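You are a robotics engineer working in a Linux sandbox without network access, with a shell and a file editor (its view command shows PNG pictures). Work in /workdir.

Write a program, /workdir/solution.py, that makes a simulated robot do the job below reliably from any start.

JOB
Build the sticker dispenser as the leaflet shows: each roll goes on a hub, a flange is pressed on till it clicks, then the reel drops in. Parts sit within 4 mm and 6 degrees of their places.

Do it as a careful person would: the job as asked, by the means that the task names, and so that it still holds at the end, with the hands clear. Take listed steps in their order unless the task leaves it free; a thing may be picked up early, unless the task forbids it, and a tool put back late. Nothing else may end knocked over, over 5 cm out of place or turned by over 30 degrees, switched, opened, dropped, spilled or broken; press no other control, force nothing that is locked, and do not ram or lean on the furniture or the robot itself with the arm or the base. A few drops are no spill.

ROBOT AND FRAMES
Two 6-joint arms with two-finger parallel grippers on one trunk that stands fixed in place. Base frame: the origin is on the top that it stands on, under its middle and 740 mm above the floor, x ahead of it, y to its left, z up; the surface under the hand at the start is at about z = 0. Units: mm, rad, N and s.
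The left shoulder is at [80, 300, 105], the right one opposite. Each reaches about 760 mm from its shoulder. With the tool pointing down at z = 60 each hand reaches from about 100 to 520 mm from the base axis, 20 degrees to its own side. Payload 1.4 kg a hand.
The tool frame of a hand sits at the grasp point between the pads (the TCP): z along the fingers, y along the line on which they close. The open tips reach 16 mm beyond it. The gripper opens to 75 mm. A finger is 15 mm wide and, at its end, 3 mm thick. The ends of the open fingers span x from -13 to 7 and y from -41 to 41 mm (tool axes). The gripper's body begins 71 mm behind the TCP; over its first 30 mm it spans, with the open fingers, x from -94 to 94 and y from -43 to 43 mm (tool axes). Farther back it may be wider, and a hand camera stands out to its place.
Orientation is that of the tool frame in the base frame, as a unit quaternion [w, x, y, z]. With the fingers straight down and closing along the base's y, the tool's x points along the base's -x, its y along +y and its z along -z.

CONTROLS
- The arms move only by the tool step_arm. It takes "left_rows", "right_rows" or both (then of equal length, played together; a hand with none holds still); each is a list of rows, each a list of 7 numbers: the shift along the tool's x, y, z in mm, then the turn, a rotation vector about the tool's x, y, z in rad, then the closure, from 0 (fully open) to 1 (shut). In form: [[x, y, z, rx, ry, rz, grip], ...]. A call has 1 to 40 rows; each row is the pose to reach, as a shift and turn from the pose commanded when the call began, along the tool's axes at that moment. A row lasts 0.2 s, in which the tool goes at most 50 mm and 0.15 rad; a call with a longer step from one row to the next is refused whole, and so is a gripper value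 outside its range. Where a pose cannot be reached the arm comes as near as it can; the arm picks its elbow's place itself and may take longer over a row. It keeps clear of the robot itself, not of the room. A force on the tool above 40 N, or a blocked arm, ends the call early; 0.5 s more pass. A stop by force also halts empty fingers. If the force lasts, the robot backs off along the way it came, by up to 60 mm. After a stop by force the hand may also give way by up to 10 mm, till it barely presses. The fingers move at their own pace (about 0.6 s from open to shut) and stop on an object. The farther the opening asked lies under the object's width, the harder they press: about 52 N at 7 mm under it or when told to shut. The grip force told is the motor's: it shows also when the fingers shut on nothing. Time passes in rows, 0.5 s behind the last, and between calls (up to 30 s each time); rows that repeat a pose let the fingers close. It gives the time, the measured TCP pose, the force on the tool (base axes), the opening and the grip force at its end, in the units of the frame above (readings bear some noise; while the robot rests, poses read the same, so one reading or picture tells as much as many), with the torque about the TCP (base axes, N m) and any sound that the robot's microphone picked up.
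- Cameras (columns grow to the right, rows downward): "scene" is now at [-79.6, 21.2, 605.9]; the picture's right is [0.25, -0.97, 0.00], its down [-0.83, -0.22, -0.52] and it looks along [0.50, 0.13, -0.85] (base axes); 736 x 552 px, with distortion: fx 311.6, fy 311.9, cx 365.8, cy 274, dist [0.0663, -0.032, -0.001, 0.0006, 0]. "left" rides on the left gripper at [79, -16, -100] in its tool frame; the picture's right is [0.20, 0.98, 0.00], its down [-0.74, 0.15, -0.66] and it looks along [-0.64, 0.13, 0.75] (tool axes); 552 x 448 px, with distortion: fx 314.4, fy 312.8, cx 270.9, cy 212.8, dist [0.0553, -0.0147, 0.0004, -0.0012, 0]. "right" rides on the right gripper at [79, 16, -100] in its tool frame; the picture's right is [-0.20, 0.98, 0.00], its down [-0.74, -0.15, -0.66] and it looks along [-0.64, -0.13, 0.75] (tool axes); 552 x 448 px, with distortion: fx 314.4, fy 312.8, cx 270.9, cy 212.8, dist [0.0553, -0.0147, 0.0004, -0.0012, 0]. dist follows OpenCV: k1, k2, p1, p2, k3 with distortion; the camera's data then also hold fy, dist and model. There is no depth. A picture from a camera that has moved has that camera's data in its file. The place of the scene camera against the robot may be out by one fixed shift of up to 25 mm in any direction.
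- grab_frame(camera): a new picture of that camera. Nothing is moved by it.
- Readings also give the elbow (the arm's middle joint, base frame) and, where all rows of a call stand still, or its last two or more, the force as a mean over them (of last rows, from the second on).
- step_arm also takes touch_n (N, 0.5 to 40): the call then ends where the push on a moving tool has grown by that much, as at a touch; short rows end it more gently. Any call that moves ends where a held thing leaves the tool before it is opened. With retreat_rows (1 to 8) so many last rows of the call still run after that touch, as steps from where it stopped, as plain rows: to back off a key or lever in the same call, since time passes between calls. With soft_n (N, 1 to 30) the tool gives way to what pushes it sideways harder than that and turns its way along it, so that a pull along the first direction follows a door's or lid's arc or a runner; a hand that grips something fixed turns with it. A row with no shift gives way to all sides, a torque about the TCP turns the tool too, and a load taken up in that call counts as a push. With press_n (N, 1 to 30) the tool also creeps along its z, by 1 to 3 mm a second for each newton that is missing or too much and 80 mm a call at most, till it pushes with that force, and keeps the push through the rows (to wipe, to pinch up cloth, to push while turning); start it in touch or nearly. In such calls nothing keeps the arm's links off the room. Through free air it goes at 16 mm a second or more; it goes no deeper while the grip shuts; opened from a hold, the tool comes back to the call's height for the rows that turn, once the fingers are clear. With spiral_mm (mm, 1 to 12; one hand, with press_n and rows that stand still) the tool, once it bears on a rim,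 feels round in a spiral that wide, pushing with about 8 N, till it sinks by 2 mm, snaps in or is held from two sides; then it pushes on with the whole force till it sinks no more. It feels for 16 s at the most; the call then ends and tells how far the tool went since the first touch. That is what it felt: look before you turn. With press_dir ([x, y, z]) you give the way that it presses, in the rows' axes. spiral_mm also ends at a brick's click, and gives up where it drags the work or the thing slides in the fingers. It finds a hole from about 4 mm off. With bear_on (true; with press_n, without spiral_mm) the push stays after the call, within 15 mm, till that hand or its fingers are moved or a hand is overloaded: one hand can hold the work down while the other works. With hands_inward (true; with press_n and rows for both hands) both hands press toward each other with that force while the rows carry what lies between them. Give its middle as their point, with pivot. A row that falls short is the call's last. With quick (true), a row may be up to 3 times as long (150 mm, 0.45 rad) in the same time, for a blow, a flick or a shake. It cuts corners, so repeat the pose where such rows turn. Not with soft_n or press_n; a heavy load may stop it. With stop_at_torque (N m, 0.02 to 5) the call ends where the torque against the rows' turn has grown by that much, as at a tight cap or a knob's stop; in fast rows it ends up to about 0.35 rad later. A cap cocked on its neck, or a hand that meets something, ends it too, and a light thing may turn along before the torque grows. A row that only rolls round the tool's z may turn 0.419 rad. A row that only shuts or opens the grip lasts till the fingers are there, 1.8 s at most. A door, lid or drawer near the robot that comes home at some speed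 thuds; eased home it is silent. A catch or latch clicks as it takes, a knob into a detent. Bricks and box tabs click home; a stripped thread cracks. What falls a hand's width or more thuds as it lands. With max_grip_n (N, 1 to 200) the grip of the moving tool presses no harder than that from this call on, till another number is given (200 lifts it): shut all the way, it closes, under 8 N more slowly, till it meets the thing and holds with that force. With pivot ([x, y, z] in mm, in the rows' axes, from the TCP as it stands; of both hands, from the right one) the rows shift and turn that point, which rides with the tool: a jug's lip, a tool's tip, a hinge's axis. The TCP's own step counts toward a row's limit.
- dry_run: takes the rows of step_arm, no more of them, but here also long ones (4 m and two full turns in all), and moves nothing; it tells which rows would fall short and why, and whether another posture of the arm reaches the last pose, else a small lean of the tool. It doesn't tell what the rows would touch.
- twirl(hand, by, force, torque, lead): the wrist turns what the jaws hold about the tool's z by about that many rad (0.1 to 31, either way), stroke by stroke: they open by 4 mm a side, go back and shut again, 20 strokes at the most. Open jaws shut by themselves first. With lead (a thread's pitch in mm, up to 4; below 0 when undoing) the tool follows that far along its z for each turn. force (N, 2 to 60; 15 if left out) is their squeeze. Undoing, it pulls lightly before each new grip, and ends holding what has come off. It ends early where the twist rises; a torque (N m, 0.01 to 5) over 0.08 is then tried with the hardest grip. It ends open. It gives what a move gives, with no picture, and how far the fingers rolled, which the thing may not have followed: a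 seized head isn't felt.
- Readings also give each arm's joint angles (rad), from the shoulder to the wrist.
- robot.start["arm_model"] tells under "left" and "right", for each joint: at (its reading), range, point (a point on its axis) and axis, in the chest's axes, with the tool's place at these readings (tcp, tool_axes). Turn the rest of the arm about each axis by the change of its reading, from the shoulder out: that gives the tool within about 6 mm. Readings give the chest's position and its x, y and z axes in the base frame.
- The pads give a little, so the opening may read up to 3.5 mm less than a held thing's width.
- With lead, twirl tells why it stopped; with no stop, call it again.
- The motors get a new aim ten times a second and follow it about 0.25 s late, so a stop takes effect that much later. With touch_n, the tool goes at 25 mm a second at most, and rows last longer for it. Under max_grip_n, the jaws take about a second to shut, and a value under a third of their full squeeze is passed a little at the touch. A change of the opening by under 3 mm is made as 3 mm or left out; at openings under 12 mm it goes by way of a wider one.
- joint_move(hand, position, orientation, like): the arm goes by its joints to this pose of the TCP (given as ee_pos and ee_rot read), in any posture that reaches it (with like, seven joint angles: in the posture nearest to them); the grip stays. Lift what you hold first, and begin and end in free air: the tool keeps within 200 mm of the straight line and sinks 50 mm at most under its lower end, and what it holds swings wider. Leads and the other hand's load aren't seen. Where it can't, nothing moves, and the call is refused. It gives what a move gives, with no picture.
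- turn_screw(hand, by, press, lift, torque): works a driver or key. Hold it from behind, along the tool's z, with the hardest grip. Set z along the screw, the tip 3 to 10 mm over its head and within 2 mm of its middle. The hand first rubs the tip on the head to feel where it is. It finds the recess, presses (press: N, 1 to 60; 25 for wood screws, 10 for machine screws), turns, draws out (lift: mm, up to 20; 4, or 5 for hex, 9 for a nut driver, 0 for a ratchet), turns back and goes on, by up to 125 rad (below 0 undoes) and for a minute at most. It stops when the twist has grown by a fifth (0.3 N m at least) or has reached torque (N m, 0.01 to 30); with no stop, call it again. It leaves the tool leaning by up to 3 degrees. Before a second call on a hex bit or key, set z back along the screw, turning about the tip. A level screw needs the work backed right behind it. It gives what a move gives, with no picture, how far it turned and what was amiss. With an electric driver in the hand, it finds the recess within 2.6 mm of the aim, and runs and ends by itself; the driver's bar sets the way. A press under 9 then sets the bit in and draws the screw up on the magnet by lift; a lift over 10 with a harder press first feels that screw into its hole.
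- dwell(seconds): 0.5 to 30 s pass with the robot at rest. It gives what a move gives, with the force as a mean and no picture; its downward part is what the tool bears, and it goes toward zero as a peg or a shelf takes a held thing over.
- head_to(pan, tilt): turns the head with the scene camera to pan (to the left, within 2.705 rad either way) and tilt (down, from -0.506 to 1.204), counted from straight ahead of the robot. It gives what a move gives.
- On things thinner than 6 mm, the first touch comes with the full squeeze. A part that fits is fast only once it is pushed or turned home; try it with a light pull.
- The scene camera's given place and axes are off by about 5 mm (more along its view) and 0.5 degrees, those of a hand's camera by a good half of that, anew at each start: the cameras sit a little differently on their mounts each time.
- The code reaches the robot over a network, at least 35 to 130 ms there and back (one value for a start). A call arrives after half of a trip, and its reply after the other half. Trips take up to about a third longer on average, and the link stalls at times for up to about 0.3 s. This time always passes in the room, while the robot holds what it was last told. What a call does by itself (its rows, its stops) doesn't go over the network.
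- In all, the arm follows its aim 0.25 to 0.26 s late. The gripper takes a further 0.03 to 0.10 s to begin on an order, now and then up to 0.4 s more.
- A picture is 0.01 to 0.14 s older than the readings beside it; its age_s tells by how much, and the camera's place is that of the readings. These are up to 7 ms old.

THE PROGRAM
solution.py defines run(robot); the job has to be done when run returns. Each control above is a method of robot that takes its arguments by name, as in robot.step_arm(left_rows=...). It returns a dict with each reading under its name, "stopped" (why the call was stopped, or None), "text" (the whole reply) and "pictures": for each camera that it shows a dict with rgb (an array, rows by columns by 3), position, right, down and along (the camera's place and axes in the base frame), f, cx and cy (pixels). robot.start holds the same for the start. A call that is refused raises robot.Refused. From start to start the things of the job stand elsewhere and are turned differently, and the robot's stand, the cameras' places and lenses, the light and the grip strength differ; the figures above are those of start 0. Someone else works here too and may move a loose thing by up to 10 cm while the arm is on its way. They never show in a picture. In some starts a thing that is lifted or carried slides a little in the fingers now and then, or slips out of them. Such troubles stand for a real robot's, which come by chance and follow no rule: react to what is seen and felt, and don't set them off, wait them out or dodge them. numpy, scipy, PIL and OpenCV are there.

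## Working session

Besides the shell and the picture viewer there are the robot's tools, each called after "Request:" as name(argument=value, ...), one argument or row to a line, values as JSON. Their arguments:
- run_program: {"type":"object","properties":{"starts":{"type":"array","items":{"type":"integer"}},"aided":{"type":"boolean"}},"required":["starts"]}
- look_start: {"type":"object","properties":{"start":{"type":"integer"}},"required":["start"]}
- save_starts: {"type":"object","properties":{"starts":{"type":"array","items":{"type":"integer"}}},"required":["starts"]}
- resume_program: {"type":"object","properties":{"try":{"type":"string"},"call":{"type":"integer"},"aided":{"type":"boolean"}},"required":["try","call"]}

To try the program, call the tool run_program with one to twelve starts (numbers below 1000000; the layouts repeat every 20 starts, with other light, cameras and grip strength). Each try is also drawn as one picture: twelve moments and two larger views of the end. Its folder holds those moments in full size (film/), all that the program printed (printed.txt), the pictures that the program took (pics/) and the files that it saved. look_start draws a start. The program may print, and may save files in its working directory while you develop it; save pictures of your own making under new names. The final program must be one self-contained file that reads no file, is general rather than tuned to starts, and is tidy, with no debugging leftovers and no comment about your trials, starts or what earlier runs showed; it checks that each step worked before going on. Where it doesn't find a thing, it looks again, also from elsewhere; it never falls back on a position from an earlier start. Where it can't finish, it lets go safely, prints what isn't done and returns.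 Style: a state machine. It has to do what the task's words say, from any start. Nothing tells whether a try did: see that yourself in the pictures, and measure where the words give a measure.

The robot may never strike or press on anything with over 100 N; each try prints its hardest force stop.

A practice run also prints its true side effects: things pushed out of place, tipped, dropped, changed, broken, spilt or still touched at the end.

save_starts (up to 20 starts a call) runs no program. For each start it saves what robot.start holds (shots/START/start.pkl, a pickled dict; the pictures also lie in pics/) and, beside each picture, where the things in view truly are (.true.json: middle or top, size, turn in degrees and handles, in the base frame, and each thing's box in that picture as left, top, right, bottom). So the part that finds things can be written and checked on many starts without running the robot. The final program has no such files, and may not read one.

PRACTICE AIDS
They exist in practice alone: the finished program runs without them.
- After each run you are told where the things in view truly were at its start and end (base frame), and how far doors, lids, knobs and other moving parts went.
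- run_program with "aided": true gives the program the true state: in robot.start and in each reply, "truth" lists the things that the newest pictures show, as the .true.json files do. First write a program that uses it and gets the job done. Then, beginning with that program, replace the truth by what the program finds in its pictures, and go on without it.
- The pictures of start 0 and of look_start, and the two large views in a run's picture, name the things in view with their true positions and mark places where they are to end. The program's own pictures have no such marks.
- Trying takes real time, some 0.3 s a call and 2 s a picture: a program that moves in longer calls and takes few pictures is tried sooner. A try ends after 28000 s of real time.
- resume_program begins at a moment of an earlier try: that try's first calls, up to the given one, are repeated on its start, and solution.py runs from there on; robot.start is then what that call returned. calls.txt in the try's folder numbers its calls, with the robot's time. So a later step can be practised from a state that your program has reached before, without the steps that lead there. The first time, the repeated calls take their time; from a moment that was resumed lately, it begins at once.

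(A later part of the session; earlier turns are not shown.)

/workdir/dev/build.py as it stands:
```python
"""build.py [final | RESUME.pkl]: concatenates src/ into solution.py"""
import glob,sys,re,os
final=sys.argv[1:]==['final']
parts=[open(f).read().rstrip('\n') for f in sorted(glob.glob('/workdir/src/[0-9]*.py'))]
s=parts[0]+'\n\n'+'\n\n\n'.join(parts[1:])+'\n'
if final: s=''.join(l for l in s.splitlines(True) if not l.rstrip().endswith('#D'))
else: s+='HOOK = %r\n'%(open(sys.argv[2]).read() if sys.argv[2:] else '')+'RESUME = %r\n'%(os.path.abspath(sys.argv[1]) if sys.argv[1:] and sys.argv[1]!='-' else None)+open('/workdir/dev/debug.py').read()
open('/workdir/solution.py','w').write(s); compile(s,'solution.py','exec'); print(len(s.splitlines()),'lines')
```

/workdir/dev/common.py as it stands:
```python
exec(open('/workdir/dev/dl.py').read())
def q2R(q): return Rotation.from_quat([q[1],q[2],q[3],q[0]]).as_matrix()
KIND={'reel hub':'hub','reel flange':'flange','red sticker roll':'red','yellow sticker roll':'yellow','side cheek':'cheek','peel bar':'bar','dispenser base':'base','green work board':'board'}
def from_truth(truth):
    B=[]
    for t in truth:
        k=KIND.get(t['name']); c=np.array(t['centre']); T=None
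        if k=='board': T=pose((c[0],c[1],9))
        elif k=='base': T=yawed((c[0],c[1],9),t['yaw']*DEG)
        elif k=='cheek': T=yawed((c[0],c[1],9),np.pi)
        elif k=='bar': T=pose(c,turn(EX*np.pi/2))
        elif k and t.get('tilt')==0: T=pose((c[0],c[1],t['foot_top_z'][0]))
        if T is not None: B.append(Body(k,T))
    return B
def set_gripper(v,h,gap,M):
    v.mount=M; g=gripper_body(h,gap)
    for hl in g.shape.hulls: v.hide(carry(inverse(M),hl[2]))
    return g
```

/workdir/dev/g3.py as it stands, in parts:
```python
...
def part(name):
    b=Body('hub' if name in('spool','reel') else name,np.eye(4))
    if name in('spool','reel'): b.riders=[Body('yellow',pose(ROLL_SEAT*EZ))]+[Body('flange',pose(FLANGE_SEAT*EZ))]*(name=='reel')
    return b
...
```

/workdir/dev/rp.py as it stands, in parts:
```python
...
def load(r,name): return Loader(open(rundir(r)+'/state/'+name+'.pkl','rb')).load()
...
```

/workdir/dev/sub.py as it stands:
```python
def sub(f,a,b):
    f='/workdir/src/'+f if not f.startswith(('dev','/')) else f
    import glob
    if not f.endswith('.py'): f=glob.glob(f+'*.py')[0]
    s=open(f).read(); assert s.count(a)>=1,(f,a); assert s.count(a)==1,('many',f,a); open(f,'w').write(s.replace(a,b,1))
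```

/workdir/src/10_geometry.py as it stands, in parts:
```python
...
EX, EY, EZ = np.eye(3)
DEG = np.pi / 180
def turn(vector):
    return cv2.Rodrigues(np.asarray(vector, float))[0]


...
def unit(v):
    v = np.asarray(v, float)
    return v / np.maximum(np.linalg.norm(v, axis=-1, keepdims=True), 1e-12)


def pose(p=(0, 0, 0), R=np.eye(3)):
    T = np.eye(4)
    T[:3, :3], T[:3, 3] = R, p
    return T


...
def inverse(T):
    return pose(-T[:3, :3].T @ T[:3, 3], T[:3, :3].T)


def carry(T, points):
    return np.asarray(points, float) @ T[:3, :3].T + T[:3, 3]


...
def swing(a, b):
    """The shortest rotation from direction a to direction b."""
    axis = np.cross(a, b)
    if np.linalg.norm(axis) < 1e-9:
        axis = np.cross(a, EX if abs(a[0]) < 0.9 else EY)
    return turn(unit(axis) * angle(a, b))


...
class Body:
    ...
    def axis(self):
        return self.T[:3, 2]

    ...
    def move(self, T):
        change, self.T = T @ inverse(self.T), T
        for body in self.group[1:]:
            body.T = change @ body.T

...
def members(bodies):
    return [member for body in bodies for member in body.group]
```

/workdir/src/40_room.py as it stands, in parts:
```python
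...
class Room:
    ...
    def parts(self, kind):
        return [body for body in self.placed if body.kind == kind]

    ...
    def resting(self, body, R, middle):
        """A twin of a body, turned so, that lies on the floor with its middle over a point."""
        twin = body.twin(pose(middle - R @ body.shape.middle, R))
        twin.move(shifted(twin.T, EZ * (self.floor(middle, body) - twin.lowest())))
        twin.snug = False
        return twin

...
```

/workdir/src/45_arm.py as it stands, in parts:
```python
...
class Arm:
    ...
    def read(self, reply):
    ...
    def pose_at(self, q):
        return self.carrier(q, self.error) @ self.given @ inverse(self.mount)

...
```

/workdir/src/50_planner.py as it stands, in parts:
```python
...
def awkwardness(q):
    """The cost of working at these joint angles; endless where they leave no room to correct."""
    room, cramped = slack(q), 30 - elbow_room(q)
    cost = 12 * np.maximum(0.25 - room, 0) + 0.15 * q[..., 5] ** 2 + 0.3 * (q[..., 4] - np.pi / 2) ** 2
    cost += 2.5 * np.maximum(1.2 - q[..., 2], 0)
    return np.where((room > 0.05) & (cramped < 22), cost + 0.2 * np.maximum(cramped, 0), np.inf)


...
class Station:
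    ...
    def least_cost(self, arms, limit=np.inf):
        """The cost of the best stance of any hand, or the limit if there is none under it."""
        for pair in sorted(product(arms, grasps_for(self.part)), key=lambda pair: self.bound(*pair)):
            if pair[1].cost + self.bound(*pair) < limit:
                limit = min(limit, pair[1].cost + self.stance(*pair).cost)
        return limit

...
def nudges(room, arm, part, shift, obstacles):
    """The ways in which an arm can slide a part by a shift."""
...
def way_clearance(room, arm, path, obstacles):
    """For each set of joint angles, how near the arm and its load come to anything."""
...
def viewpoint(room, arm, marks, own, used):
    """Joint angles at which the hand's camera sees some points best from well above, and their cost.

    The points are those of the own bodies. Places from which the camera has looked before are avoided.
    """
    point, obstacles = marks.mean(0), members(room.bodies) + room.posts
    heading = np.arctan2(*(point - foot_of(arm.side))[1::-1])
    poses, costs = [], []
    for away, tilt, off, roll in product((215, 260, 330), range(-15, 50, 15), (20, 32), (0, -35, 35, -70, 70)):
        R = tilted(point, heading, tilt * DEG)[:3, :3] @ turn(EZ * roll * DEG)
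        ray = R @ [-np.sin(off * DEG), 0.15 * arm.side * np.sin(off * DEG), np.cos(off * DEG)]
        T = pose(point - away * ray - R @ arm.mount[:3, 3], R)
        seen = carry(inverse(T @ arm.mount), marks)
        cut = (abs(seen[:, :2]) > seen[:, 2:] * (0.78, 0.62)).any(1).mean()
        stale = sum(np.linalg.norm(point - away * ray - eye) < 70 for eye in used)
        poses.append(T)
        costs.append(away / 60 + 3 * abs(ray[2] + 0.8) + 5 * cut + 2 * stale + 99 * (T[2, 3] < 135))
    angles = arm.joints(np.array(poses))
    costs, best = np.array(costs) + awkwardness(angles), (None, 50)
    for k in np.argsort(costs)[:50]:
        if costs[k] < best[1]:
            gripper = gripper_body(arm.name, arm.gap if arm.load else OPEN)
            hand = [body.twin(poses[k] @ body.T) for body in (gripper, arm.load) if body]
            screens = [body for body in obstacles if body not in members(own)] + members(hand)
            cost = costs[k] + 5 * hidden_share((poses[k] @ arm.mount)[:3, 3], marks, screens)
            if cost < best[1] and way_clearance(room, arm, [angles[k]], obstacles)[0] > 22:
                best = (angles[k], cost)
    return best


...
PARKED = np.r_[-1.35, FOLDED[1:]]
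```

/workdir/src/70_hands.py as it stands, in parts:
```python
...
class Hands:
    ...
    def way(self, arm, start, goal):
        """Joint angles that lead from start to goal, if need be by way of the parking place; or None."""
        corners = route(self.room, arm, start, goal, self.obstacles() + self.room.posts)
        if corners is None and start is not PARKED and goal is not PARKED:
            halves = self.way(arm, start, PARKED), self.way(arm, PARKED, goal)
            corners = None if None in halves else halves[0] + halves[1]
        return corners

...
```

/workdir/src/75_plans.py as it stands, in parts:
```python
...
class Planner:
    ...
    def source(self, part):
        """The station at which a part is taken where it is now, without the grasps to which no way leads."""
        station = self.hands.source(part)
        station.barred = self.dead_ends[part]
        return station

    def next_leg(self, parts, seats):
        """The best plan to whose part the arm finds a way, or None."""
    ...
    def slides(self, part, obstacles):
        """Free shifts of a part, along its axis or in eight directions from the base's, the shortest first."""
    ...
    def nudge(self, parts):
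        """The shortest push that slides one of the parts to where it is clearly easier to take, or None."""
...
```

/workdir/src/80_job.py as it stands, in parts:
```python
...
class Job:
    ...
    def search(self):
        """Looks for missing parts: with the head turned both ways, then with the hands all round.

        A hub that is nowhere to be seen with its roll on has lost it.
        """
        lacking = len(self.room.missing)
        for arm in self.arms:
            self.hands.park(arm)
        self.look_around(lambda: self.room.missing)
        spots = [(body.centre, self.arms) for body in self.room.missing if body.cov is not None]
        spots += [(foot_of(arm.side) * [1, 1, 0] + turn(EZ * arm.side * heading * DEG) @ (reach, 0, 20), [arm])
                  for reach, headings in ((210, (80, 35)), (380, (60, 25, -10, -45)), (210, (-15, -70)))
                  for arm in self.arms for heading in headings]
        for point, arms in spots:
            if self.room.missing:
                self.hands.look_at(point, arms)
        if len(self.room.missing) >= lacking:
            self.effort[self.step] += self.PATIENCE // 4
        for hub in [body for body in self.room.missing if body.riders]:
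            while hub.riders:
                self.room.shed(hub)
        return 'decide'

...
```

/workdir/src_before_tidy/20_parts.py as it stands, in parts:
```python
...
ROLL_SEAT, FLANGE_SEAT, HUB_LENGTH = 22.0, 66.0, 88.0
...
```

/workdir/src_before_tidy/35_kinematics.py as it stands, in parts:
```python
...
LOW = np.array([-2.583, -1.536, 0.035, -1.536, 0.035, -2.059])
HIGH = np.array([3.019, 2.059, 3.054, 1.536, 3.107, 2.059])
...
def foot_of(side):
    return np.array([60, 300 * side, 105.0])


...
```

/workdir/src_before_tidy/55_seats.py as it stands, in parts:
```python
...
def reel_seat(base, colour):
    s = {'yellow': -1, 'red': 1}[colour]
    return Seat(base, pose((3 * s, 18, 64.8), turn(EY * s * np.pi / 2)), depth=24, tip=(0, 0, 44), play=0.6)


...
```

```bash
cd /workdir && cat src/75_plans.py; cat dev/z3.py; sed -n 1,30p src/35_kinematics.py
```

```text
# ---------------------------------------------------------------- choosing what to do

def apart(thing, others):
    """How far across the table a part or a seat is from the nearest of some others."""
    return min((np.linalg.norm((thing.T - other.T)[:2, 3]) for other in others), default=np.inf)


class Plan:
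    """A leg that takes a part to a seat. Its cost includes that of the way on from there."""

    def __init__(self, leg, part, seat, onward=0.0):
        self.leg, self.arm, self.part, self.seat = leg, leg.arm, part, seat
        self.cost, self.troubles = leg.cost + seat.cost + onward, 0


class Planner:
    """Finds the next leg on the way of some part to some seat."""

    DETOUR = 20.0

    def __init__(self, room, hands, arms):
        self.room, self.hands, self.arms = room, hands, arms
        self.dead_ends = defaultdict(set)

    def source(self, part):
        """The station at which a part is taken where it is now, without the grasps to which no way leads."""
        station = self.hands.source(part)
        station.barred = self.dead_ends[part]
        return station

    def next_leg(self, parts, seats):
        """The best plan to whose part the arm finds a way, or None."""
        self.dead_ends.clear()
        for _ in range(12):
            plan = self.delivery(parts, seats)
            plan = self.unburdening(plan) or plan if plan else self.toppling(parts) or self.clearing(parts, seats)
            if not plan or self.hands.way(plan.arm, PARKED, plan.arm.joints(plan.leg.take.hover)) is not None:
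                return plan
            self.dead_ends[plan.part].add((plan.arm, plan.leg.grasp))
        return None

    def delivery(self, parts, seats):
        """A direct plan or, where there is none or it has gone wrong before, the cheapest of all."""
        plan = self.direct(parts, seats)
        if plan and not plan.arm.mishaps[plan.leg.grasp] and len(plan.arm.blind_spots) < 2:
            return plan
        plans = plan, self.relayed(parts, seats) or self.relayed(parts, seats, twice=True)
        return min(filter(None, plans), key=lambda plan: plan.cost, default=None)

    def direct(self, parts, seats):
        """The cheapest plan that brings one of the parts to one of the seats, or None."""
        best = None
        for part in parts:
            source = self.source(part)
            for seat in seats:
                limit = best.cost - seat.cost if best else np.inf
                leg = best_leg(self.arms, grasps_for(part), source, self.hands.target(part, seat), limit)
                best = Plan(leg, part, seat) if leg else best
        return best

    def relayed(self, parts, seats, twice=False, avoid=()):
        """The first of the legs that lead to one of the seats by way of a rest, or of two rests; or None."""
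        best = None
        for part in parts:
            def leg(start, end, spent=0.0):
                return best_leg(self.arms, grasps_for(part), start, end, best.cost - spent if best else np.inf)

            source, targets = self.source(part), [self.hands.target(part, seat) for seat in seats]
            targets = [target for target in targets if target.is_open(self.arms)]
            stops = self.rests_away(part, avoid) if targets and source.is_open(self.arms) else []
            stops.sort(key=lambda stop: np.linalg.norm(stop.T[:3, 3] - (part.centre + seats[0].T[:3, 3]) / 2))
            if twice:
                targets = [self.hands.target(part, stop) for stop in stops
                           if any(leg(self.hands.source(part, stop.T), target) for target in targets)]
            for k, stop in enumerate(stops):
                if best and k >= 32:
                    break
                first = leg(source, self.hands.target(part, stop), 4)
                onward = first and self.hands.source(part, stop.T)
                for target in targets if first else ():
                    second = leg(onward, target, first.cost + stop.cost)
                    best = Plan(first, part, stop, second.cost) if second else best
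        return best

    def rests_away(self, part, things):
        """The rests for a part that are well away from some parts and seats."""
        return [stop for stop in rests(self.room, part) if apart(stop, things) > 130]

    def unburdening(self, plan):
        """A plan that first takes away a hub that leans on another plan's part, to a block if it can; or None."""
        hubs, things = self.room.parts('hub'), [plan.part, plan.seat]
        blocks = [block for block in block_seats(self.room.board) if not any(map(block.holds, hubs))]
        for hub in hubs if plan.part.kind != 'hub' else ():
            if not hub.level and distance([plan.part], surface([hub])).min() < 2:
                onward = not hub.riders and (self.direct([hub], blocks) or self.relayed([hub], blocks, avoid=things))
                return onward or self.direct([hub], self.rests_away(hub, things))
        return None

    def toppling(self, parts):
        """A plan that turns an overturned flange well past its edge and lets it tip onto its face, or None."""
        for part in [part for part in parts if part.kind == 'flange' and part.axis[2] < 0]:
            for tilt, up in ((65, 0), (70, 20), (70, 40), (75, 60)):
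                plan = self.direct([part], rests(self.room, part, turn(EY * tilt * DEG), up))
                if plan:
                    return plan
        return None

    def clearing(self, parts, seats):
        """A plan that takes away a loose part that is in the way, or None."""
        things, holders = parts + seats, [seat.holder for seat in seats]
        loose = [body for body in self.room.placed
                 if body.kind != 'base' and body not in holders and apart(body, things) < 190]
        for body in sorted(loose, key=lambda body: apart(body, things)):
            self.room.placed.remove(body)
            others = [part for part in parts if part is not body]
            helps = self.direct(others, seats) or self.relayed(others, seats)
            self.room.placed.append(body)
            plan = helps and self.direct([body], self.rests_away(body, things))
            if plan:
                return plan
        return None

    def slides(self, part, obstacles):
        """Free shifts of a part, along its axis or in eight directions from the base's, the shortest first."""
        points = surface([part])
        least = np.minimum(distance(obstacles, points, 3), 0) - 1.5
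        ways = [turn(EZ * k * np.pi / 4) @ base.T[:3, 0] for base in self.room.parts('base') for k in range(8)]
        ways += [unit(part.axis * [s, s, 0]) for s in (1, -1) if abs(part.axis[2]) < 0.5]
        for length in range(5, 121, 5):
            ways = [way for way in ways if (distance(obstacles, points + way * length, 3) > least).all()]
            yield from (way * length for way in ways if length in (25, 45, 70, 95, 120))

    def nudge(self, parts):
        """The shortest push that slides one of the parts to where it is clearly easier to take, or None."""
        for part in [part for part in parts if not part.snug]:
            obstacles = self.hands.obstacles(part) + self.room.posts
            wanted = self.source(part).least_cost(self.arms, 15) - 3
            for shift in self.slides(part, obstacles):
                options = [nudge for arm in self.arms for nudge in nudges(self.room, arm, part, shift, obstacles)]
                there = self.room.resting(part, part.T[:3, :3], part.centre + shift)
                if options and self.hands.source(part, there.T).least_cost(self.arms, wanted) < wanted:
                    return min(options, key=lambda nudge: nudge.cost)
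        return None

    def workplace(self, base, colour):
        """The bare hub and the block with which a reel is made most easily."""
        def cost(parts, seat):
            plan = self.direct(parts, [seat])
            return plan.cost if plan else self.DETOUR

        def setting_up(hub, block):
            plan = self.direct([hub], [block]) or self.relayed([hub], [block])
            return plan.cost if plan else 2 * self.DETOUR

        options, hubs = [], self.room.parts('hub')
        for block in block_seats(self.room.board):
            there = [hub for hub in hubs if block.holds(hub)]
            for hub in [hub for hub in there or hubs if not hub.riders]:
                total, T = 0 if there else setting_up(hub, block), hub.T
                hub.move(block.T)
                total += cost(self.room.parts(colour), roll_seat(hub)) + cost(self.room.parts('flange'), flange_seat(hub))
                hub.riders = [Body(colour, roll_seat(hub).T), Body('flange', flange_seat(hub).T)]
                total += cost([hub], reel_seat(base, colour))
                hub.riders = []
                hub.move(T)
                options.append((total, hub, block))
        note('workplaces', np.array([o[0] for o in options]))  #D
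        return min(options, key=lambda option: option[0], default=(0, None, None))[1:]
exec(open('/workdir/dev/rp.py').read())
for c in (277,289,301): print([b.kind for b in relook('048_start917734',c)[3]])
job=load('048_start917734','job_decide0252'); room=job.room
bar=room.parts('bar')[0]; base=job.base
for b in list(room.placed):
    if b.kind in('red','hub','flange'): room.placed.remove(b)
DBG['robot'].pic=loadpic('/workdir/runs/047_start917734/pics/451_scene.png'); room.lose(bar)
job.arms[0].q=PARKED; job.arms[1].q=PARKED
v=job.eyes.overview(); print(bar.centre, bar in room.placed)
bar.snug=False
import cProfile,pstats
for dx in (70,):
    bar.move(pose((base.centre[0]-dx,base.centre[1],17),turn(EX*np.pi/2))); t=time.time()
    p=job.planner.nudge([bar])
    print(dx,p and (p.arm.name,p.cost,p.shift,p.start[:3,3],p.start[:3,2].round(2),p.start[:3,1].round(2)),'%.1fs'%(time.time()-t))
# ---------------------------------------------------------------- the arms' geometry

LOW = np.array([-2.583, -1.536, 0.035, -1.536, 0.035, -2.059])
HIGH = np.array([3.019, 2.059, 3.054, 1.536, 3.107, 2.059])
UPPER, FORE, BEND, WRIST, HAND, CRANK = 264.0, 252.24, 0.2402, 73.9, 166.4, 44.0
HAND_BALLS = np.array([(-24, 3, -47, 66), (-51, -4, -86, 67), (86, -22, -116, 9)], float)
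MAST, OTHER_ARM = np.array([(0, 0, 0), (-200, 0, 600)], float), np.array([(60, -300, 0), (54, -274, 365)], float)
DOWN, SHOULDER = np.diag([-1.0, 1.0, -1.0]), np.eye(6)[1]


def foot_of(side):
    return np.array([60, 300 * side, 105.0])


def skeleton(side, q):
    """Shoulder, elbow and the wrist's two joints at these joint angles, and the tool's pose."""
    heading = turn(-EZ * side * q[0])
    pitches = np.array([q[1], q[1] + q[2] - BEND, q[1] + q[2] + q[3]])
    links = np.c_[np.sin(pitches), np.zeros(3), np.cos(pitches)] * [[UPPER], [FORE], [WRIST]]
    points = foot_of(side) + np.cumsum(np.vstack([20 * EX, links]), 0) @ heading.T
    R = heading @ turn(EY * pitches[2]) @ turn(-EX * side * (q[4] - np.pi / 2)) @ turn(-EZ * side * q[5])
    return points, pose(points[3] + R @ [CRANK, 0, HAND], R)


def joint_angles(side, T):
    """The joint angles for tool poses (any number of them); NaN where the arm is too short."""
    R = T[..., :3, :3]
    x, y, z = np.moveaxis(T[..., :3, 3] - R @ [CRANK, 0, HAND] - foot_of(side), -1, 0)
    heading = np.arctan2(y, x)
    c, s = np.cos(heading)[..., None], np.sin(heading)[..., None]
```

```bash
cd /workdir && cat > dev/z4.py <<'E'
exec(open('/workdir/dev/rp.py').read())
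job=load('049','job_search0371'); room=job.room
hub=room.missing.pop(); room.placed.append(hub); hub.inspected=True
ax=unit(np.array([21,19,0.]))
for at in ((131,400,28),(150,300,28),(140,200,28),(60,440,28),(100,100,28),(100,0,28),(20,150,28)):
  for a in (0,90):
    R=turn(EZ*a*DEG)@swing(EZ,ax); hub.move(pose(np.array(at)-R@(hub.riders[0].shape.middle+ROLL_SEAT*EZ),R))
    t=time.time(); p=job.planner.next_leg([hub],[reel_seat(job.base,'red')]); n=None if p else job.planner.nudge([hub])
    print(at,a,p and (p.arm.name,round(p.cost,1),p.seat.holder.kind),n and (n.arm.name,n.shift), [round(viewpoint(room,arm,np.array([at]),[hub],[])[1],1) for arm in job.arms],'%.0fs'%(time.time()-t))
E
python3 dev/z4.py
```

```text
(131, 400, 28) 0 None ('left', array([-15.9,  19.3,  -0. ])) [50, 50] 0s
(131, 400, 28) 90 ('left', np.float64(15.8), 'base') None [50, 50] 0s
(150, 300, 28) 0 None None [50, np.float64(6.3)] 2s
(150, 300, 28) 90 None None [50, np.float64(6.3)] 2s
(140, 200, 28) 0 ('right', np.float64(7.4), 'base') None [50, np.float64(4.6)] 0s
(140, 200, 28) 90 ('left', np.float64(9.3), 'base') None [50, np.float64(4.6)] 0s
(60, 440, 28) 0 ('left', np.float64(6.2), 'base') None [50, 50] 0s
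(60, 440, 28) 90 ('left', np.float64(6.6), 'base') None [50, 50] 0s
(100, 100, 28) 0 ('left', np.float64(7.1), 'base') None [np.float64(4.7), np.float64(4.4)] 0s
(100, 100, 28) 90 ('left', np.float64(5.1), 'base') None [np.float64(4.7), np.float64(4.4)] 0s
(100, 0, 28) 0 ('right', np.float64(9.7), 'base') None [np.float64(4.4), np.float64(4.5)] 0s
(100, 0, 28) 90 ('left', np.float64(8.6), 'base') None [np.float64(4.4), np.float64(4.5)] 0s
(20, 150, 28) 0 None ('left', array([-24.9,   2.3,  -0. ])) [np.float64(6.3), 50] 2s
(20, 150, 28) 90 ('left', np.float64(7.8), 'base') None [np.float64(6.3), 50] 0s
```

```bash
cd /workdir && cat > dev/z5.py <<'E'
exec(open('/workdir/dev/rp.py').read())
job=load('049','job_search0371'); room=job.room
arm=job.arms[0]
for reach in (100,130,160,210):
  for h in (130,90,45,0,-45,-90):
    p=foot_of(1)*[1,1,0]+turn(EZ*h*DEG)@(reach,0,20)
    t=time.time(); q,c=viewpoint(room,arm,np.array([p]),[],[])
    if q is None: print(reach,h,None); continue
    C=arm.pose_at(q)@arm.mount; s=carry(inverse(C),p)
    print(reach,h,round(c,1),C[:3,3].round(),C[:3,2].round(2),(s[:2]/s[2]).round(2),job.hands.way(arm,PARKED,q) is not None,'%.1fs'%(time.time()-t))
E
python3 - <<'E'
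exec(open('/workdir/dev/sub.py').read())
sub('50',"range(-15, 50, 15), (20, 32)","range(-45, 50, 15), (20, 32)")
E
python3 dev/z5.py; cat dev/common.py | head -20
```

```text
100 130 None
100 90 None
100 45 None
100 0 None
100 -45 None
100 -90 None
130 130 None
130 90 None
130 45 None
130 0 None
130 -45 None
130 -90 14.7 [100. 311. 235.] [-0.3 -0.8 -0.6] [-0.  -0.4] True 0.1s
160 130 6.0 [ 17. 289. 235.] [-0.3  0.8 -0.6] [-0.  -0.4] True 0.0s
160 90 6.1 [ 20. 319. 235.] [ 0.3  0.8 -0.6] [-0.  -0.4] True 0.0s
160 45 6.6 [ 43. 395. 245.] [ 0.8 -0.  -0.6] [-0.  -0.4] True 0.0s
160 0 6.6 [115. 379. 245.] [ 0.5 -0.6 -0.6] [-0.  -0.4] True 0.0s
160 -45 6.4 [155. 317. 245.] [-0.  -0.8 -0.6] [-0.  -0.4] True 0.1s
160 -90 6.0 [ -2. 266. 239.] [ 0.5 -0.6 -0.6] [-0.  -0.4] True 0.0s
210 130 4.5 [ 31. 355. 233.] [-0.6  0.5 -0.6] [-0.  -0.4] True 0.0s
210 90 4.6 [ 73. 361. 233.] [-0.1  0.8 -0.6] [-0.  -0.4] True 0.0s
210 45 4.7 [112. 334. 233.] [ 0.5  0.7 -0.6] [-0.  -0.4] True 0.0s
210 0 4.6 [121. 287. 233.] [ 0.8  0.1 -0.6] [-0.  -0.4] True 0.0s
210 -45 4.5 [ 94. 248. 233.] [ 0.7 -0.5 -0.6] [-0.  -0.4] True 0.0s
210 -90 4.4 [ 47. 239. 233.] [ 0.1 -0.8 -0.6] [-0.  -0.4] True 0.0s
exec(open('/workdir/dev/dl.py').read())
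def q2R(q): return Rotation.from_quat([q[1],q[2],q[3],q[0]]).as_matrix()
KIND={'reel hub':'hub','reel flange':'flange','red sticker roll':'red','yellow sticker roll':'yellow','side cheek':'cheek','peel bar':'bar','dispenser base':'base','green work board':'board'}
def from_truth(truth):
    B=[]
    for t in truth:
        k=KIND.get(t['name']); c=np.array(t['centre']); T=None
        if k=='board': T=pose((c[0],c[1],9))
        elif k=='base': T=yawed((c[0],c[1],9),t['yaw']*DEG)
        elif k=='cheek': T=yawed((c[0],c[1],9),np.pi)
        elif k=='bar': T=pose(c,turn(EX*np.pi/2))
        elif k and t.get('tilt')==0: T=pose((c[0],c[1],t['foot_top_z'][0]))
        if T is not None: B.append(Body(k,T))
    return B
def set_gripper(v,h,gap,M):
    v.mount=M; g=gripper_body(h,gap)
    for hl in g.shape.hulls: v.hide(carry(inverse(M),hl[2]))
    return g
```

```bash
cd /workdir && cat dev/dl.py | head; sed -n 30,77p src/35_kinematics.py; grep -n "range(-45, 50" src/50_planner.py
```

```text
import glob,json,pickle,sys,os,time
for f in sorted(glob.glob('/workdir/src/[0-9]*.py')): exec(compile(open(f).read(),f,'exec'))
def loadpic(f):
    j=json.load(open(f[:-4]+'.json')); j['rgb']=cv2.imread(f)[...,::-1].copy(); return j
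def draw(view,outline=None,s=2,gain=1.3,rot=None,extra=None):
    im=cv2.convertScaleAbs(cv2.resize(view.rgb[...,::-1],None,fx=s,fy=s,interpolation=cv2.INTER_CUBIC),alpha=gain)
    for o in ([outline] if not isinstance(outline,list) else outline):
        if o is None or not len(o): continue
        for p,g in zip(o.at,o.support()):
            cv2.circle(im,tuple(((p+0.5)*s*16-8).astype(int)),18,(0,255,0) if g>0.45 else (255,0,255),-1,cv2.LINE_AA,4)
    c, s = np.cos(heading)[..., None], np.sin(heading)[..., None]
    out, across = c * R[..., 0, :] + s * R[..., 1, :], c * R[..., 1, :] - s * R[..., 0, :]
    pitch = (np.arctan2(out[..., 2], R[..., 2, 2]) + 1) % (2 * np.pi) - 1
    u, v = np.hypot(x, y) - 20 - WRIST * np.sin(pitch), z - WRIST * np.cos(pitch)
    cosine = (u * u + v * v - UPPER ** 2 - FORE ** 2) / (2 * UPPER * FORE)
    elbow = np.arccos(np.where(abs(cosine) <= 1, cosine, np.nan))
    lean = np.arctan2(u, v) - np.arctan2(FORE * np.sin(elbow), UPPER + FORE * np.cos(elbow))
    return np.stack([-side * heading, lean, elbow + BEND, pitch - lean - elbow - BEND,
                     np.pi / 2 + side * np.arcsin(np.clip(across[..., 2], -1, 1)),
                     -side * np.arctan2(across[..., 0], across[..., 1])], -1)


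def slack(q):
    """How far joint angles are from their ends, and the elbow from being straight; below 0 out of reach."""
    room = np.minimum(np.minimum(q - LOW, HIGH - q).min(-1), q[..., 2] - BEND - 0.25)
    return np.nan_to_num(room, nan=-1.0)


def from_segment(points, a, b):
    along = np.clip(((points - a) * (b - a)).sum(-1) / ((b - a) ** 2).sum(-1), 0, 1)
    return np.linalg.norm(points - a - along[..., None] * (b - a), axis=-1)


def elbow_room(q):
    """How far the hand is from its own arm, the mast and the other arm, by the wide measure that the robot goes by."""
    flat = np.nan_to_num(q).reshape(-1, 6)
    pitches = np.cumsum(flat[:, 1:4], 1) - [0, BEND, 0]
    links = np.stack([np.sin(pitches), 0 * pitches, np.cos(pitches)], 2) * [[UPPER], [FORE], [WRIST]]
    R = Rotation.from_euler('YXZ', np.c_[pitches[:, 2], np.pi / 2 - flat[:, 4], -flat[:, 5]]).as_matrix()
    balls = np.moveaxis(R @ (HAND_BALLS[:, :3] + [CRANK, 0, HAND]).T, 2, 0) + links.sum(1) + 20 * EX
    c, s = np.cos(flat[:, 0]), np.sin(flat[:, 0])
    mast, other = ([np.stack([c * x - s * y, s * x + c * y, z + 0 * c], 1) for x, y, z in ends - foot_of(1)]
                   for ends in (MAST, OTHER_ARM))
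    room = np.min([from_segment(balls, 20 * EX, 20 * EX + links[:, 0]) - 52, from_segment(balls, 0 * EZ, -105 * EZ) - 68,
                   from_segment(balls, *mast) - 64, from_segment(balls, *other) - 56], axis=0)
    return (room - HAND_BALLS[:, 3:]).min(0).reshape(q.shape[:-1])


def tilted(p, heading, tilt):
    """A tool pose with the fingers down, then tipped forward by tilt, then turned to a heading."""
    return pose(p, turn(EZ * heading) @ turn(-EY * tilt) @ DOWN)


def arm_balls(side, q):
    """Centres and radii of a chain of balls that covers an arm."""
    points, T = skeleton(side, q)
    chain = np.vstack([foot_of(side) * [1, 1, 0.2], points, carry(T, [(-44, 0, -90), (-10, 0, -20)])])
    return chain, np.array([52, 50, 58, 44, 44, 68, 58])
288:    for away, tilt, off, roll in product((215, 260, 330), range(-45, 50, 15), (20, 32), (0, -35, 35, -70, 70)):
```

```bash
cd /workdir && python3 - <<'E'
exec(open('/workdir/dev/sub.py').read())
sub('50',"range(-45, 50, 15), (20, 32), (0, -35, 35, -70, 70))","range(-45, 50, 15), (20, 32), range(-140, 141, 35))")
E
python3 dev/z5.py
```

```text
100 130 None
100 90 None
100 45 None
100 0 None
100 -45 None
100 -90 None
130 130 None
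130 90 None
130 45 None
130 0 None
130 -45 None
130 -90 14.7 [100. 311. 235.] [-0.3 -0.8 -0.6] [-0.  -0.4] True 0.1s
160 130 6.0 [ 17. 289. 235.] [-0.3  0.8 -0.6] [-0.  -0.4] True 0.0s
160 90 6.1 [ 20. 319. 235.] [ 0.3  0.8 -0.6] [-0.  -0.4] True 0.0s
160 45 6.6 [ 43. 395. 245.] [ 0.8 -0.  -0.6] [-0.  -0.4] True 0.0s
160 0 6.6 [115. 379. 245.] [ 0.5 -0.6 -0.6] [-0.  -0.4] True 0.1s
160 -45 6.4 [155. 317. 245.] [-0.  -0.8 -0.6] [-0.  -0.4] True 0.1s
160 -90 6.0 [ -2. 266. 239.] [ 0.5 -0.6 -0.6] [-0.  -0.4] True 0.1s
210 130 4.5 [ 31. 355. 233.] [-0.6  0.5 -0.6] [-0.  -0.4] True 0.0s
210 90 4.6 [ 73. 361. 233.] [-0.1  0.8 -0.6] [-0.  -0.4] True 0.0s
210 45 4.7 [112. 334. 233.] [ 0.5  0.7 -0.6] [-0.  -0.4] True 0.0s
210 0 4.6 [121. 287. 233.] [ 0.8  0.1 -0.6] [-0.  -0.4] True 0.0s
210 -45 4.5 [ 94. 248. 233.] [ 0.7 -0.5 -0.6] [-0.  -0.4] True 0.1s
210 -90 4.4 [ 47. 239. 233.] [ 0.1 -0.8 -0.6] [-0.  -0.4] True 0.1s
```

```bash
cd /workdir && cat > dev/z6.py <<'E'
exec(open('/workdir/dev/rp.py').read())
job=load('049','job_search0371'); room=job.room
arm=job.arms[0]; rng=np.random.default_rng(0)
p=np.array([131,400,28.]); heading=np.arctan2(100,71)
Q=rng.uniform(LOW,HIGH,(200000,6)); Q[:,0]=-heading+rng.uniform(-1.2,1.2,len(Q)); aw=awkwardness(Q); Q=Q[aw<6]; aw=aw[aw<6]; print(len(Q))
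out=[]
for q,a in zip(Q,aw):
    T=arm.pose_at(q); C=T@arm.mount; s=carry(inverse(C),p)
    if s[2]>100 and abs(s[0]/s[2])<0.6 and -0.4<s[1]/s[2]<0.5 and np.linalg.norm(s)<380 and T[2,3]>90 and unit(C[:3,3]-p)[2]>0.5:
        out.append((a,q,T,s))
out.sort(key=lambda o:o[0]); print(len(out))
for a,q,T,s in out[:14]: print(round(a,1),q,T[:3,3].round(),T[:3,2],(s[:2]/s[2]),round(np.linalg.norm(s)),way_clearance(room,arm,[q],members(room.bodies)+room.posts))
E
python3 dev/z6.py
```

```text
126526
201
0.1 [-0.4 -0.5  2.3  1.2  2.  -0.8] [156. 450. 118.] [-0.   0.4 -0.9] [-0.5 -0.4] 192 [30.]
0.1 [-1.5 -0.5  2.2  1.3  1.6 -1. ] [ 45. 445. 105.] [ 0.1  0.  -1. ] [-0.4 -0.2] 225 [30.]
0.2 [-0.2 -0.2  2.3  1.3  2.1 -0.8] [164. 429. 101.] [-0.3  0.4 -0.9] [-0.3 -0.2] 191 [30.]
0.2 [-0.6 -0.6  2.3  1.1  1.5  1.1] [241. 343. 109.] [ 0.3  0.  -1. ] [0.5 0.1] 246 [30.]
0.2 [-1.7 -0.1  2.3  1.2  0.8  0.5] [184. 451. 108.] [ 0.7 -0.1 -0.6] [0.5 0.1] 199 [30.]
0.2 [-0.7 -0.5  2.4  1.1  1.1  1.1] [251. 321. 105.] [ 0.4 -0.3 -0.9] [0.4 0.5] 250 [30.]
0.3 [-0.6 -0.7  2.1  1.2  1.2  1.2] [264. 311. 217.] [ 0.6 -0.1 -0.8] [0.6 0.3] 342 [30.]
0.3 [-0.5 -0.7  2.5  1.   1.2  1.3] [248. 298. 108.] [ 0.4 -0.2 -0.9] [0.3 0.5] 266 [30.]
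0.3 [-0.6 -0.5  2.3  1.   1.7  1.4] [253. 398. 105.] [ 0.2  0.2 -0.9] [0.6 0.1] 238 [30.]
0.3 [-2.1 -0.1  2.2  1.3  0.9  1.1] [ 95. 529. 135.] [ 0.7  0.2 -0.7] [ 0.6 -0. ] 270 [30.]
0.3 [ 0.1 -0.5  2.3  1.1  1.7  1.4] [243. 248.  97.] [ 0.2  0.  -1. ] [0.6 0.3] 294 [30.]
0.3 [-1.5  0.1  2.3  1.2  0.9  1.1] [213. 474.  95.] [ 0.7 -0.3 -0.7] [0.4 0.3] 224 [30.]
0.3 [-0.6 -0.9  2.   1.3  1.3  1.4] [242. 312. 269.] [ 0.7  0.1 -0.7] [0.6 0.2] 377 [30.]
0.4 [-1.4 -0.6  2.4  1.1  1.6 -1.5] [ 44. 484.  92.] [ 0.   0.2 -1. ] [-0.5  0.1] 232 [30.]
```

```bash
cd /workdir && python3 - <<'E'
exec(open('/workdir/dev/sub.py').read())
sub('50',"""    for away, tilt, off, roll in product((215, 260, 330), range(-45, 50, 15), (20, 32), range(-140, 141, 35)):
""","""    sights = ((20, 0), (32, 0), (36, -0.45), (36, 0.45))
    for away, tilt, (off, aside), roll in product((215, 260, 330), range(-15, 50, 15), sights, range(-70, 71, 35)):
""")
sub('50',"""ray = R @ [-np.sin(off * DEG), 0.15 * arm.side * np.sin(off * DEG), np.cos(off * DEG)]""",
"""ray = R @ unit(np.array([-np.sin(off * DEG), 0.15 * arm.side * np.sin(off * DEG) + aside, np.cos(off * DEG)]))""")
sub('50',"3 * abs(ray[2] + 0.8) + 5 * cut + 2 * stale","3 * abs(ray[2] + 0.8) + 5 * (cut + abs(aside)) + 2 * stale")
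E
python3 dev/z5.py
```

```text
100 130 9.6 [144. 533. 270.] [-0.7 -0.2 -0.7] [ 0.4 -0. ] True 0.1s
100 90 7.1 [-105.  382.  220.] [ 0.6  0.5 -0.6] [-0.5 -0.2] True 0.0s
100 45 7.1 [  1. 475. 220.] [ 0.8 -0.  -0.6] [-0.5 -0.2] True 0.0s
100 0 7.1 [142. 465. 220.] [ 0.5 -0.6 -0.6] [-0.5 -0.2] True 0.0s
100 -45 7.1 [235. 359. 220.] [-0.  -0.8 -0.6] [-0.5 -0.2] True 0.1s
100 -90 7.1 [225. 218. 220.] [-0.6 -0.5 -0.6] [-0.5 -0.2] True 0.1s
130 130 7.2 [126. 483. 215.] [-0.8 -0.1 -0.6] [ 0.4 -0. ] True 0.0s
130 90 7.1 [-105.  412.  220.] [ 0.6  0.5 -0.6] [-0.5 -0.2] True 0.0s
130 45 7.1 [ 22. 496. 220.] [ 0.8 -0.  -0.6] [-0.5 -0.2] True 0.0s
130 0 7.0 [172. 465. 220.] [ 0.5 -0.6 -0.6] [-0.5 -0.2] True 0.0s
130 -45 7.0 [256. 338. 220.] [-0.  -0.8 -0.6] [-0.5 -0.2] True 0.1s
130 -90 7.0 [225. 188. 220.] [-0.6 -0.5 -0.6] [-0.5 -0.2] True 0.1s
160 130 6.0 [ 17. 289. 235.] [-0.3  0.8 -0.6] [-0.  -0.4] True 0.0s
160 90 6.1 [ 20. 319. 235.] [ 0.3  0.8 -0.6] [-0.  -0.4] True 0.0s
160 45 6.6 [ 43. 395. 245.] [ 0.8 -0.  -0.6] [-0.  -0.4] True 0.0s
160 0 6.6 [115. 379. 245.] [ 0.5 -0.6 -0.6] [-0.  -0.4] True 0.0s
160 -45 6.4 [155. 317. 245.] [-0.  -0.8 -0.6] [-0.  -0.4] True 0.1s
160 -90 6.0 [ -2. 266. 239.] [ 0.5 -0.6 -0.6] [-0.  -0.4] True 0.0s
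210 130 4.5 [ 31. 355. 233.] [-0.6  0.5 -0.6] [-0.  -0.4] True 0.0s
210 90 4.6 [ 73. 361. 233.] [-0.1  0.8 -0.6] [-0.  -0.4] True 0.0s
210 45 4.6 [113. 334. 233.] [ 0.5  0.7 -0.6] [-0.  -0.4] True 0.0s
210 0 4.6 [121. 287. 233.] [ 0.8  0.1 -0.6] [-0.  -0.4] True 0.0s
210 -45 4.5 [ 94. 247. 233.] [ 0.7 -0.5 -0.6] [-0.  -0.4] True 0.0s
210 -90 4.4 [ 47. 239. 233.] [ 0.1 -0.8 -0.6] [-0.  -0.4] True 0.1s
```

```bash
cd /workdir && python3 - <<'E'
exec(open('/workdir/dev/sub.py').read())
sub('80',"""        spots += [(foot_of(arm.side) * [1, 1, 0] + turn(EZ * arm.side * heading * DEG) @ (reach, 0, 20), [arm])
                  for reach, headings in ((210, (80, 35)), (380, (60, 25, -10, -45)), (210, (-15, -70)))
                  for arm in self.arms for heading in headings]
""","""        rings = (210, (80, 35)), (115, (70, 15)), (380, (60, 25, -10, -45)), (210, (-15, -70))
        spots += [(foot_of(arm.side) * [1, 1, 0] + turn(EZ * arm.side * heading * DEG) @ (reach, 0, 20), [arm])
                  for reach, headings in rings for arm in self.arms for heading in headings]
""")
E
grep -n "search" runs/049_start300007/notes.txt | head -3; sed -n '368,374p' runs/049_start300007/calls.txt | cut -c1-100; python3 dev/build.py runs/049_start300007/state/job_search0371.pkl
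```

```text
433:[371 585s] == search hub? (827/919)
479:[417 653s] == search hub? flange? red? (885/986)
530:[468 764s] == search flange? red? hub? (976/1125)
368 579.9 s dwell
369 584.5 s step_arm
370 585.3 s joint_move
371 585.4 s grab_frame
372 587.4 s head_to
373 587.5 s grab_frame
374 589.9 s head_to
2804 lines
```

Request:
resume_program(
  try="049_start300007",
  call=371,
  aided=true,
)

```text
start 300007: the program ran to its end; ended at 712 s after 67 calls; force stops 0; side effects: none; picture: runs/050_start300007/film.png
truly, at the start (base frame, mm): dispenser base middle [401.0, 104.0, 52.0], turned 85.0 degrees; side cheek middle [440.0, 330.0, 49.0], turned -180.0 degrees; reel hub middle [388.0, 336.0, 46.0], turned -101.0 degrees; yellow sticker roll middle [402.0, -200.0, 30.0], turned 17.0 degrees; side cheek middle [440.0, -70.0, 49.0], turned 180.0 degrees; reel hub middle [335.0, -55.0, 55.0], turned 90.0 degrees; red sticker roll middle [387.0, 445.0, 30.0], turned -6.0 degrees; peel bar middle [254.0, 130.0, 23.0], turned -90.0 degrees; reel flange middle [207.0, -151.0, 13.0], turned -22.0 degrees; yellow t-shirt middle [329.0, -428.0, 32.0], its own corners (two of the hem, then the upper outer ends) [[325.0, -349.0, 1.0], [333.0, -421.0, 1.0], [231.0, -477.0, 1.0], [406.0, -373.0, 1.0]], the middle of its top edge [307.0, -512.0, 5.0], 20% lying open; green work board middle [355.0, 130.0, 12.0], turned -90.0 degrees; sticker dispenser leaflet middle [628.0, 128.0, 133.0], turned -90.0 degrees; duster middle [282.0, 695.0, 20.0], its own corners [[341.0, 718.0, 1.0], [401.0, 663.0, 24.0], [206.0, 648.0, 1.0], [282.0, 795.0, 1.0]], 23% lying open
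truly, at the end (base frame, mm): dispenser base middle [401.0, 104.0, 52.0], turned 85.0 degrees; side cheek middle [409.0, 191.0, 55.0], turned 85.0 degrees; reel hub middle [154.0, 361.0, 29.0], turned -40.0 degrees; yellow sticker roll middle [378.0, 59.0, 73.0], turned 175.0 degrees; side cheek middle [393.0, 18.0, 55.0], turned 85.0 degrees; reel hub middle [378.0, 59.0, 74.0], turned 175.0 degrees; red sticker roll middle [154.0, 361.0, 28.0], turned -44.0 degrees; peel bar middle [254.0, 130.0, 23.0], turned -90.0 degrees; reel flange middle [172.0, 382.0, 28.0], turned -41.0 degrees; reel flange middle [376.0, 31.0, 74.0], turned -5.0 degrees; duster middle [282.0, 695.0, 20.0], its own corners [[341.0, 718.0, 1.0], [401.0, 663.0, 24.0], [206.0, 648.0, 1.0], [282.0, 795.0, 1.0]], 23% lying open; yellow t-shirt middle [329.0, -428.0, 32.0], its own corners (two of the hem, then the upper outer ends) [[325.0, -349.0, 1.0], [333.0, -421.0, 1.0], [231.0, -477.0, 1.0], [406.0, -373.0, 1.0]], the middle of its top edge [307.0, -512.0, 5.0], 20% lying open
Trouble with the red reel: no way is found.
Trouble with the red reel: no way is found.
Trouble with the red reel: no way is found.
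Trouble with the red reel: no way is found.
Not done: the red reel and the steps after it.
calls 438 t 712.0 real 111/845
```

```bash
cd /workdir && grep -v "travel" runs/050*/notes.txt | cut -c1-170 | head -90
```

```text
[371 0s] == search hub? (0/703)
[373 587s]   overview 1
[375 590s]   overview 2
[377 592s]   overview 3
[379 595s]   look 4 l [-0.7  0.2 -0.5] [0.4 0.3 0. ] b
[381 599s]   look 5 l [ 0.8 -0.5  0.1] [-0.1 -0.2 -0.1] 
[383 601s]   look 6 l [0.  0.1 0.8] [-0.1 -0.3  0.1] 
[386 606s]   look 7 r [0. 0. 0.] [0. 0. 0.] 
[388 608s]   look 8 r [ 0.  0. -0.] [-0. -0.  0.] 
[391 613s]   look 9 l [ 0.7 -0.2  0.8] [-0.3 -0.8 -0. ]  NEW hub
[391 613s] == decide (23/731)
[392 613s]   overview 10
[392 613s] == plan (24/733)
[394 616s]   look 11 l [0.5 0.4 0.9] [-0.  -0.6  0.3] h hub*[ 2.9 -1.3 -3.3]
[394 616s] == decide (26/736)
[395 616s]   overview 12
[395 616s] == plan (27/737)
[395 616s] == nudge (27/737)
[395 616s] NUDGE left hub [127.  401.8  29. ] [ 28.7 -34.7  -0.1] 4.74
[398 624s]   look 13 l [ 0.7 -0.   0.6] [-0.2 -0.6  0.1] h hub[-1.3  0.7  1.5]
[403 638s] == decide (48/760)
[404 638s]   overview 14
[404 638s] == plan (49/761)
[406 642s]   look 15 l [-1.   0.4  0.1] [0.  0.2 0.1] h hub*[-5.3 -0.5 -7.3]
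[406 642s] == decide (52/765)
[407 642s]   overview 16
[407 642s] == plan (53/767)
[407 642s] == nudge (53/767)
[407 642s] TROUBLE no way is found
[407 642s] == recover (53/768)
[410 651s]   overview 17
[410 651s] == decide (59/775)
[411 651s]   overview 18
[411 651s] == plan (61/777)
[413 656s]   look 19 l [-0.  -0.4  0.5] [-0.4 -0.5  0. ] h hub*[ 3.1 -3.3  4.8]
[413 656s] == decide (64/782)
[414 656s]   overview 20
[414 656s] == plan (66/784)
[416 662s]   look 21 l [-0.3  0.9 -2.2] [ 0.8  0.1 -0.1] b
[416 662s] == decide (70/789)
[417 662s]   overview 22
[417 662s] == plan (71/790)
[417 662s] == nudge (71/790)
[417 662s] TROUBLE no way is found
[417 662s] == recover (71/792)
[420 673s]   overview 23
[420 673s] == decide (78/801)
[421 673s]   overview 24
[421 673s] == plan (79/802)
[423 678s]   look 25 l [-0.2  0.   0.4] [-0.3 -0.5  0.1] h hub*[-1.  -1.9 -1. ]
[423 678s] == decide (83/807)
[424 678s]   overview 26
[424 678s] == plan (85/808)
[426 684s]   look 27 l [ 0.2  0.2 -1.6] [ 0.7 -0.  -0.1] b
[426 684s] == decide (88/813)
[427 684s]   overview 28
[427 684s] == plan (90/815)
[427 684s] == nudge (90/815)
[427 684s] TROUBLE no way is found
[427 684s] == recover (90/817)
[430 694s]   overview 29
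[430 694s] == decide (96/824)
[431 694s]   overview 30
[431 694s] == plan (97/825)
[433 699s]   look 31 l [-0.1  0.2  0.5] [-0.3 -0.6  0.2] h
[433 699s] == decide (101/830)
[434 699s]   overview 32
[434 699s] == plan (102/832)
[436 704s]   look 33 l [-0.5 -0.1 -1.2] [ 0.8 -0.1 -0.3] b
[436 704s] == decide (106/837)
[437 704s]   overview 34
[437 704s] == plan (107/838)
[437 704s] == nudge (107/839)
[437 704s] TROUBLE no way is found
[437 704s] == recover (107/841)
[438 712s] END real 111/845
```

```bash
cd /workdir && cat > dev/z7.py <<'E'
exec(open('/workdir/dev/rp.py').read())
for name in ('job_nudge0395','job_nudge0407'):
    job=load('050',name); room=job.room; P=job.planner; part=job.parts[0]
    obstacles=job.hands.obstacles(part)+room.posts
    print(part.centre,part.axis.round(2),P.source(part).least_cost(job.arms,15)); t=time.time()
    for shift in P.slides(part,obstacles):
        options=[n for arm in job.arms for n in nudges(room,arm,part,shift,obstacles)]
        there=room.resting(part,part.T[:3,:3],part.centre+shift)
        if options: print(shift[:2].round(),len(options),round(min(o.cost for o in options),1),round(job.hands.source(part,there.T).least_cost(job.arms,20),1))
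    print(time.time()-t)
E
python3 dev/z7.py
```

```text
[127.  401.8  29. ] [ 0.7  0.7 -0. ] 15
[ -2. -25.] 9 2.4 20
[ 16. -19.] 4 3.6 20
[ 29. -35.] 2 4.7 7.3
[ 45. -54.] 2 5.5 4.6
2.498243570327759
[148.7 367.4  22.9] [0.7 0.7 0. ] 15
[-16.  19.] 2 6.5 20
[ -2. -25.] 4 4.5 20
1.736893653869629
```

```bash
cd /workdir && python3 - <<'E'
exec(open('/workdir/dev/sub.py').read())
sub('75','''        """The shortest push that slides one of the parts to where it is clearly easier to take, or None."""
        for part in [part for part in parts if not part.snug]:
            obstacles = self.hands.obstacles(part) + self.room.posts
            wanted = self.source(part).least_cost(self.arms, 15) - 3
            for shift in self.slides(part, obstacles):
                options = [nudge for arm in self.arms for nudge in nudges(self.room, arm, part, shift, obstacles)]
                there = self.room.resting(part, part.T[:3, :3], part.centre + shift)
                if options and self.hands.source(part, there.T).least_cost(self.arms, wanted) < wanted:
                    return min(options, key=lambda nudge: nudge.cost)
        return None
''','''        """A push, rather short than long, that slides one of the parts to where it is easiest to take; or None."""
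        best = None
        for part in [part for part in parts if not part.snug]:
            obstacles = self.hands.obstacles(part) + self.room.posts
            limit = self.source(part).least_cost(self.arms, 15) - 2
            for shift in self.slides(part, obstacles):
                options = [nudge for arm in self.arms for nudge in nudges(self.room, arm, part, shift, obstacles)]
                there, toll = self.room.resting(part, part.T[:3, :3], part.centre + shift), np.linalg.norm(shift) / 25
                cost = toll + self.hands.source(part, there.T).least_cost(self.arms, limit) if options else np.inf
                if cost < limit:
                    best, limit = min(options, key=lambda nudge: nudge.cost), cost
        return best
''')
E
cat >> dev/z7.py <<'E'
    n=P.nudge([part]); print(n and n.shift)
E
python3 dev/z7.py | tail -7; python3 dev/z3.py | tail -1; python3 dev/build.py runs/049_start300007/state/job_search0371.pkl
```

```text
2.5535590648651123
[ 44.6 -54.   -0.1]
[148.7 367.4  22.9] [0.7 0.7 0. ] 15
[-16.  19.] 2 6.5 20
[ -2. -25.] 4 4.5 20
1.7126245498657227
None
70 ('left', np.float64(2.4487076424930927), array([   0., -120.,    0.]), array([279.8, 247. ,  28.6]), array([ 0.3, -0.2, -0.9]), array([ 0.9, -0.1,  0.3])) 23.6s
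2806 lines
```

Request:
resume_program(
  try="049_start300007",
  call=371,
  aided=true,
)

```text
start 300007: the program ran to its end; ended at 711 s after 76 calls; force stops 0; side effects: none; picture: runs/051_start300007/film.png
truly, at the start (base frame, mm): dispenser base middle [401.0, 104.0, 52.0], turned 85.0 degrees; side cheek middle [440.0, 330.0, 49.0], turned -180.0 degrees; reel hub middle [388.0, 336.0, 46.0], turned -101.0 degrees; yellow sticker roll middle [402.0, -200.0, 30.0], turned 17.0 degrees; side cheek middle [440.0, -70.0, 49.0], turned 180.0 degrees; reel hub middle [335.0, -55.0, 55.0], turned 90.0 degrees; red sticker roll middle [387.0, 445.0, 30.0], turned -6.0 degrees; peel bar middle [254.0, 130.0, 23.0], turned -90.0 degrees; reel flange middle [207.0, -151.0, 13.0], turned -22.0 degrees; yellow t-shirt middle [329.0, -428.0, 32.0], its own corners (two of the hem, then the upper outer ends) [[325.0, -349.0, 1.0], [333.0, -421.0, 1.0], [231.0, -477.0, 1.0], [406.0, -373.0, 1.0]], the middle of its top edge [307.0, -512.0, 5.0], 20% lying open; green work board middle [355.0, 130.0, 12.0], turned -90.0 degrees; sticker dispenser leaflet middle [628.0, 128.0, 133.0], turned -90.0 degrees; duster middle [282.0, 695.0, 20.0], its own corners [[341.0, 718.0, 1.0], [401.0, 663.0, 24.0], [206.0, 648.0, 1.0], [282.0, 795.0, 1.0]], 23% lying open
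truly, at the end (base frame, mm): dispenser base middle [401.0, 104.0, 52.0], turned 85.0 degrees; side cheek middle [409.0, 191.0, 55.0], turned 85.0 degrees; reel hub middle [387.0, 153.0, 74.0], turned -5.0 degrees; yellow sticker roll middle [378.0, 59.0, 73.0], turned 175.0 degrees; side cheek middle [393.0, 18.0, 55.0], turned 85.0 degrees; reel hub middle [378.0, 59.0, 74.0], turned 175.0 degrees; red sticker roll middle [387.0, 152.0, 73.0], turned -5.0 degrees; peel bar middle [431.0, 101.0, 49.0], turned -95.0 degrees; reel flange middle [390.0, 181.0, 74.0], turned -5.0 degrees; reel flange middle [376.0, 31.0, 74.0], turned -5.0 degrees; duster middle [282.0, 695.0, 20.0], its own corners [[341.0, 718.0, 1.0], [401.0, 663.0, 24.0], [206.0, 648.0, 1.0], [282.0, 795.0, 1.0]], 23% lying open; yellow t-shirt middle [329.0, -428.0, 32.0], its own corners (two of the hem, then the upper outer ends) [[325.0, -349.0, 1.0], [333.0, -421.0, 1.0], [231.0, -477.0, 1.0], [406.0, -373.0, 1.0]], the middle of its top edge [307.0, -512.0, 5.0], 20% lying open
The dispenser is built.
calls 447 t 711.0 real 156/175
```

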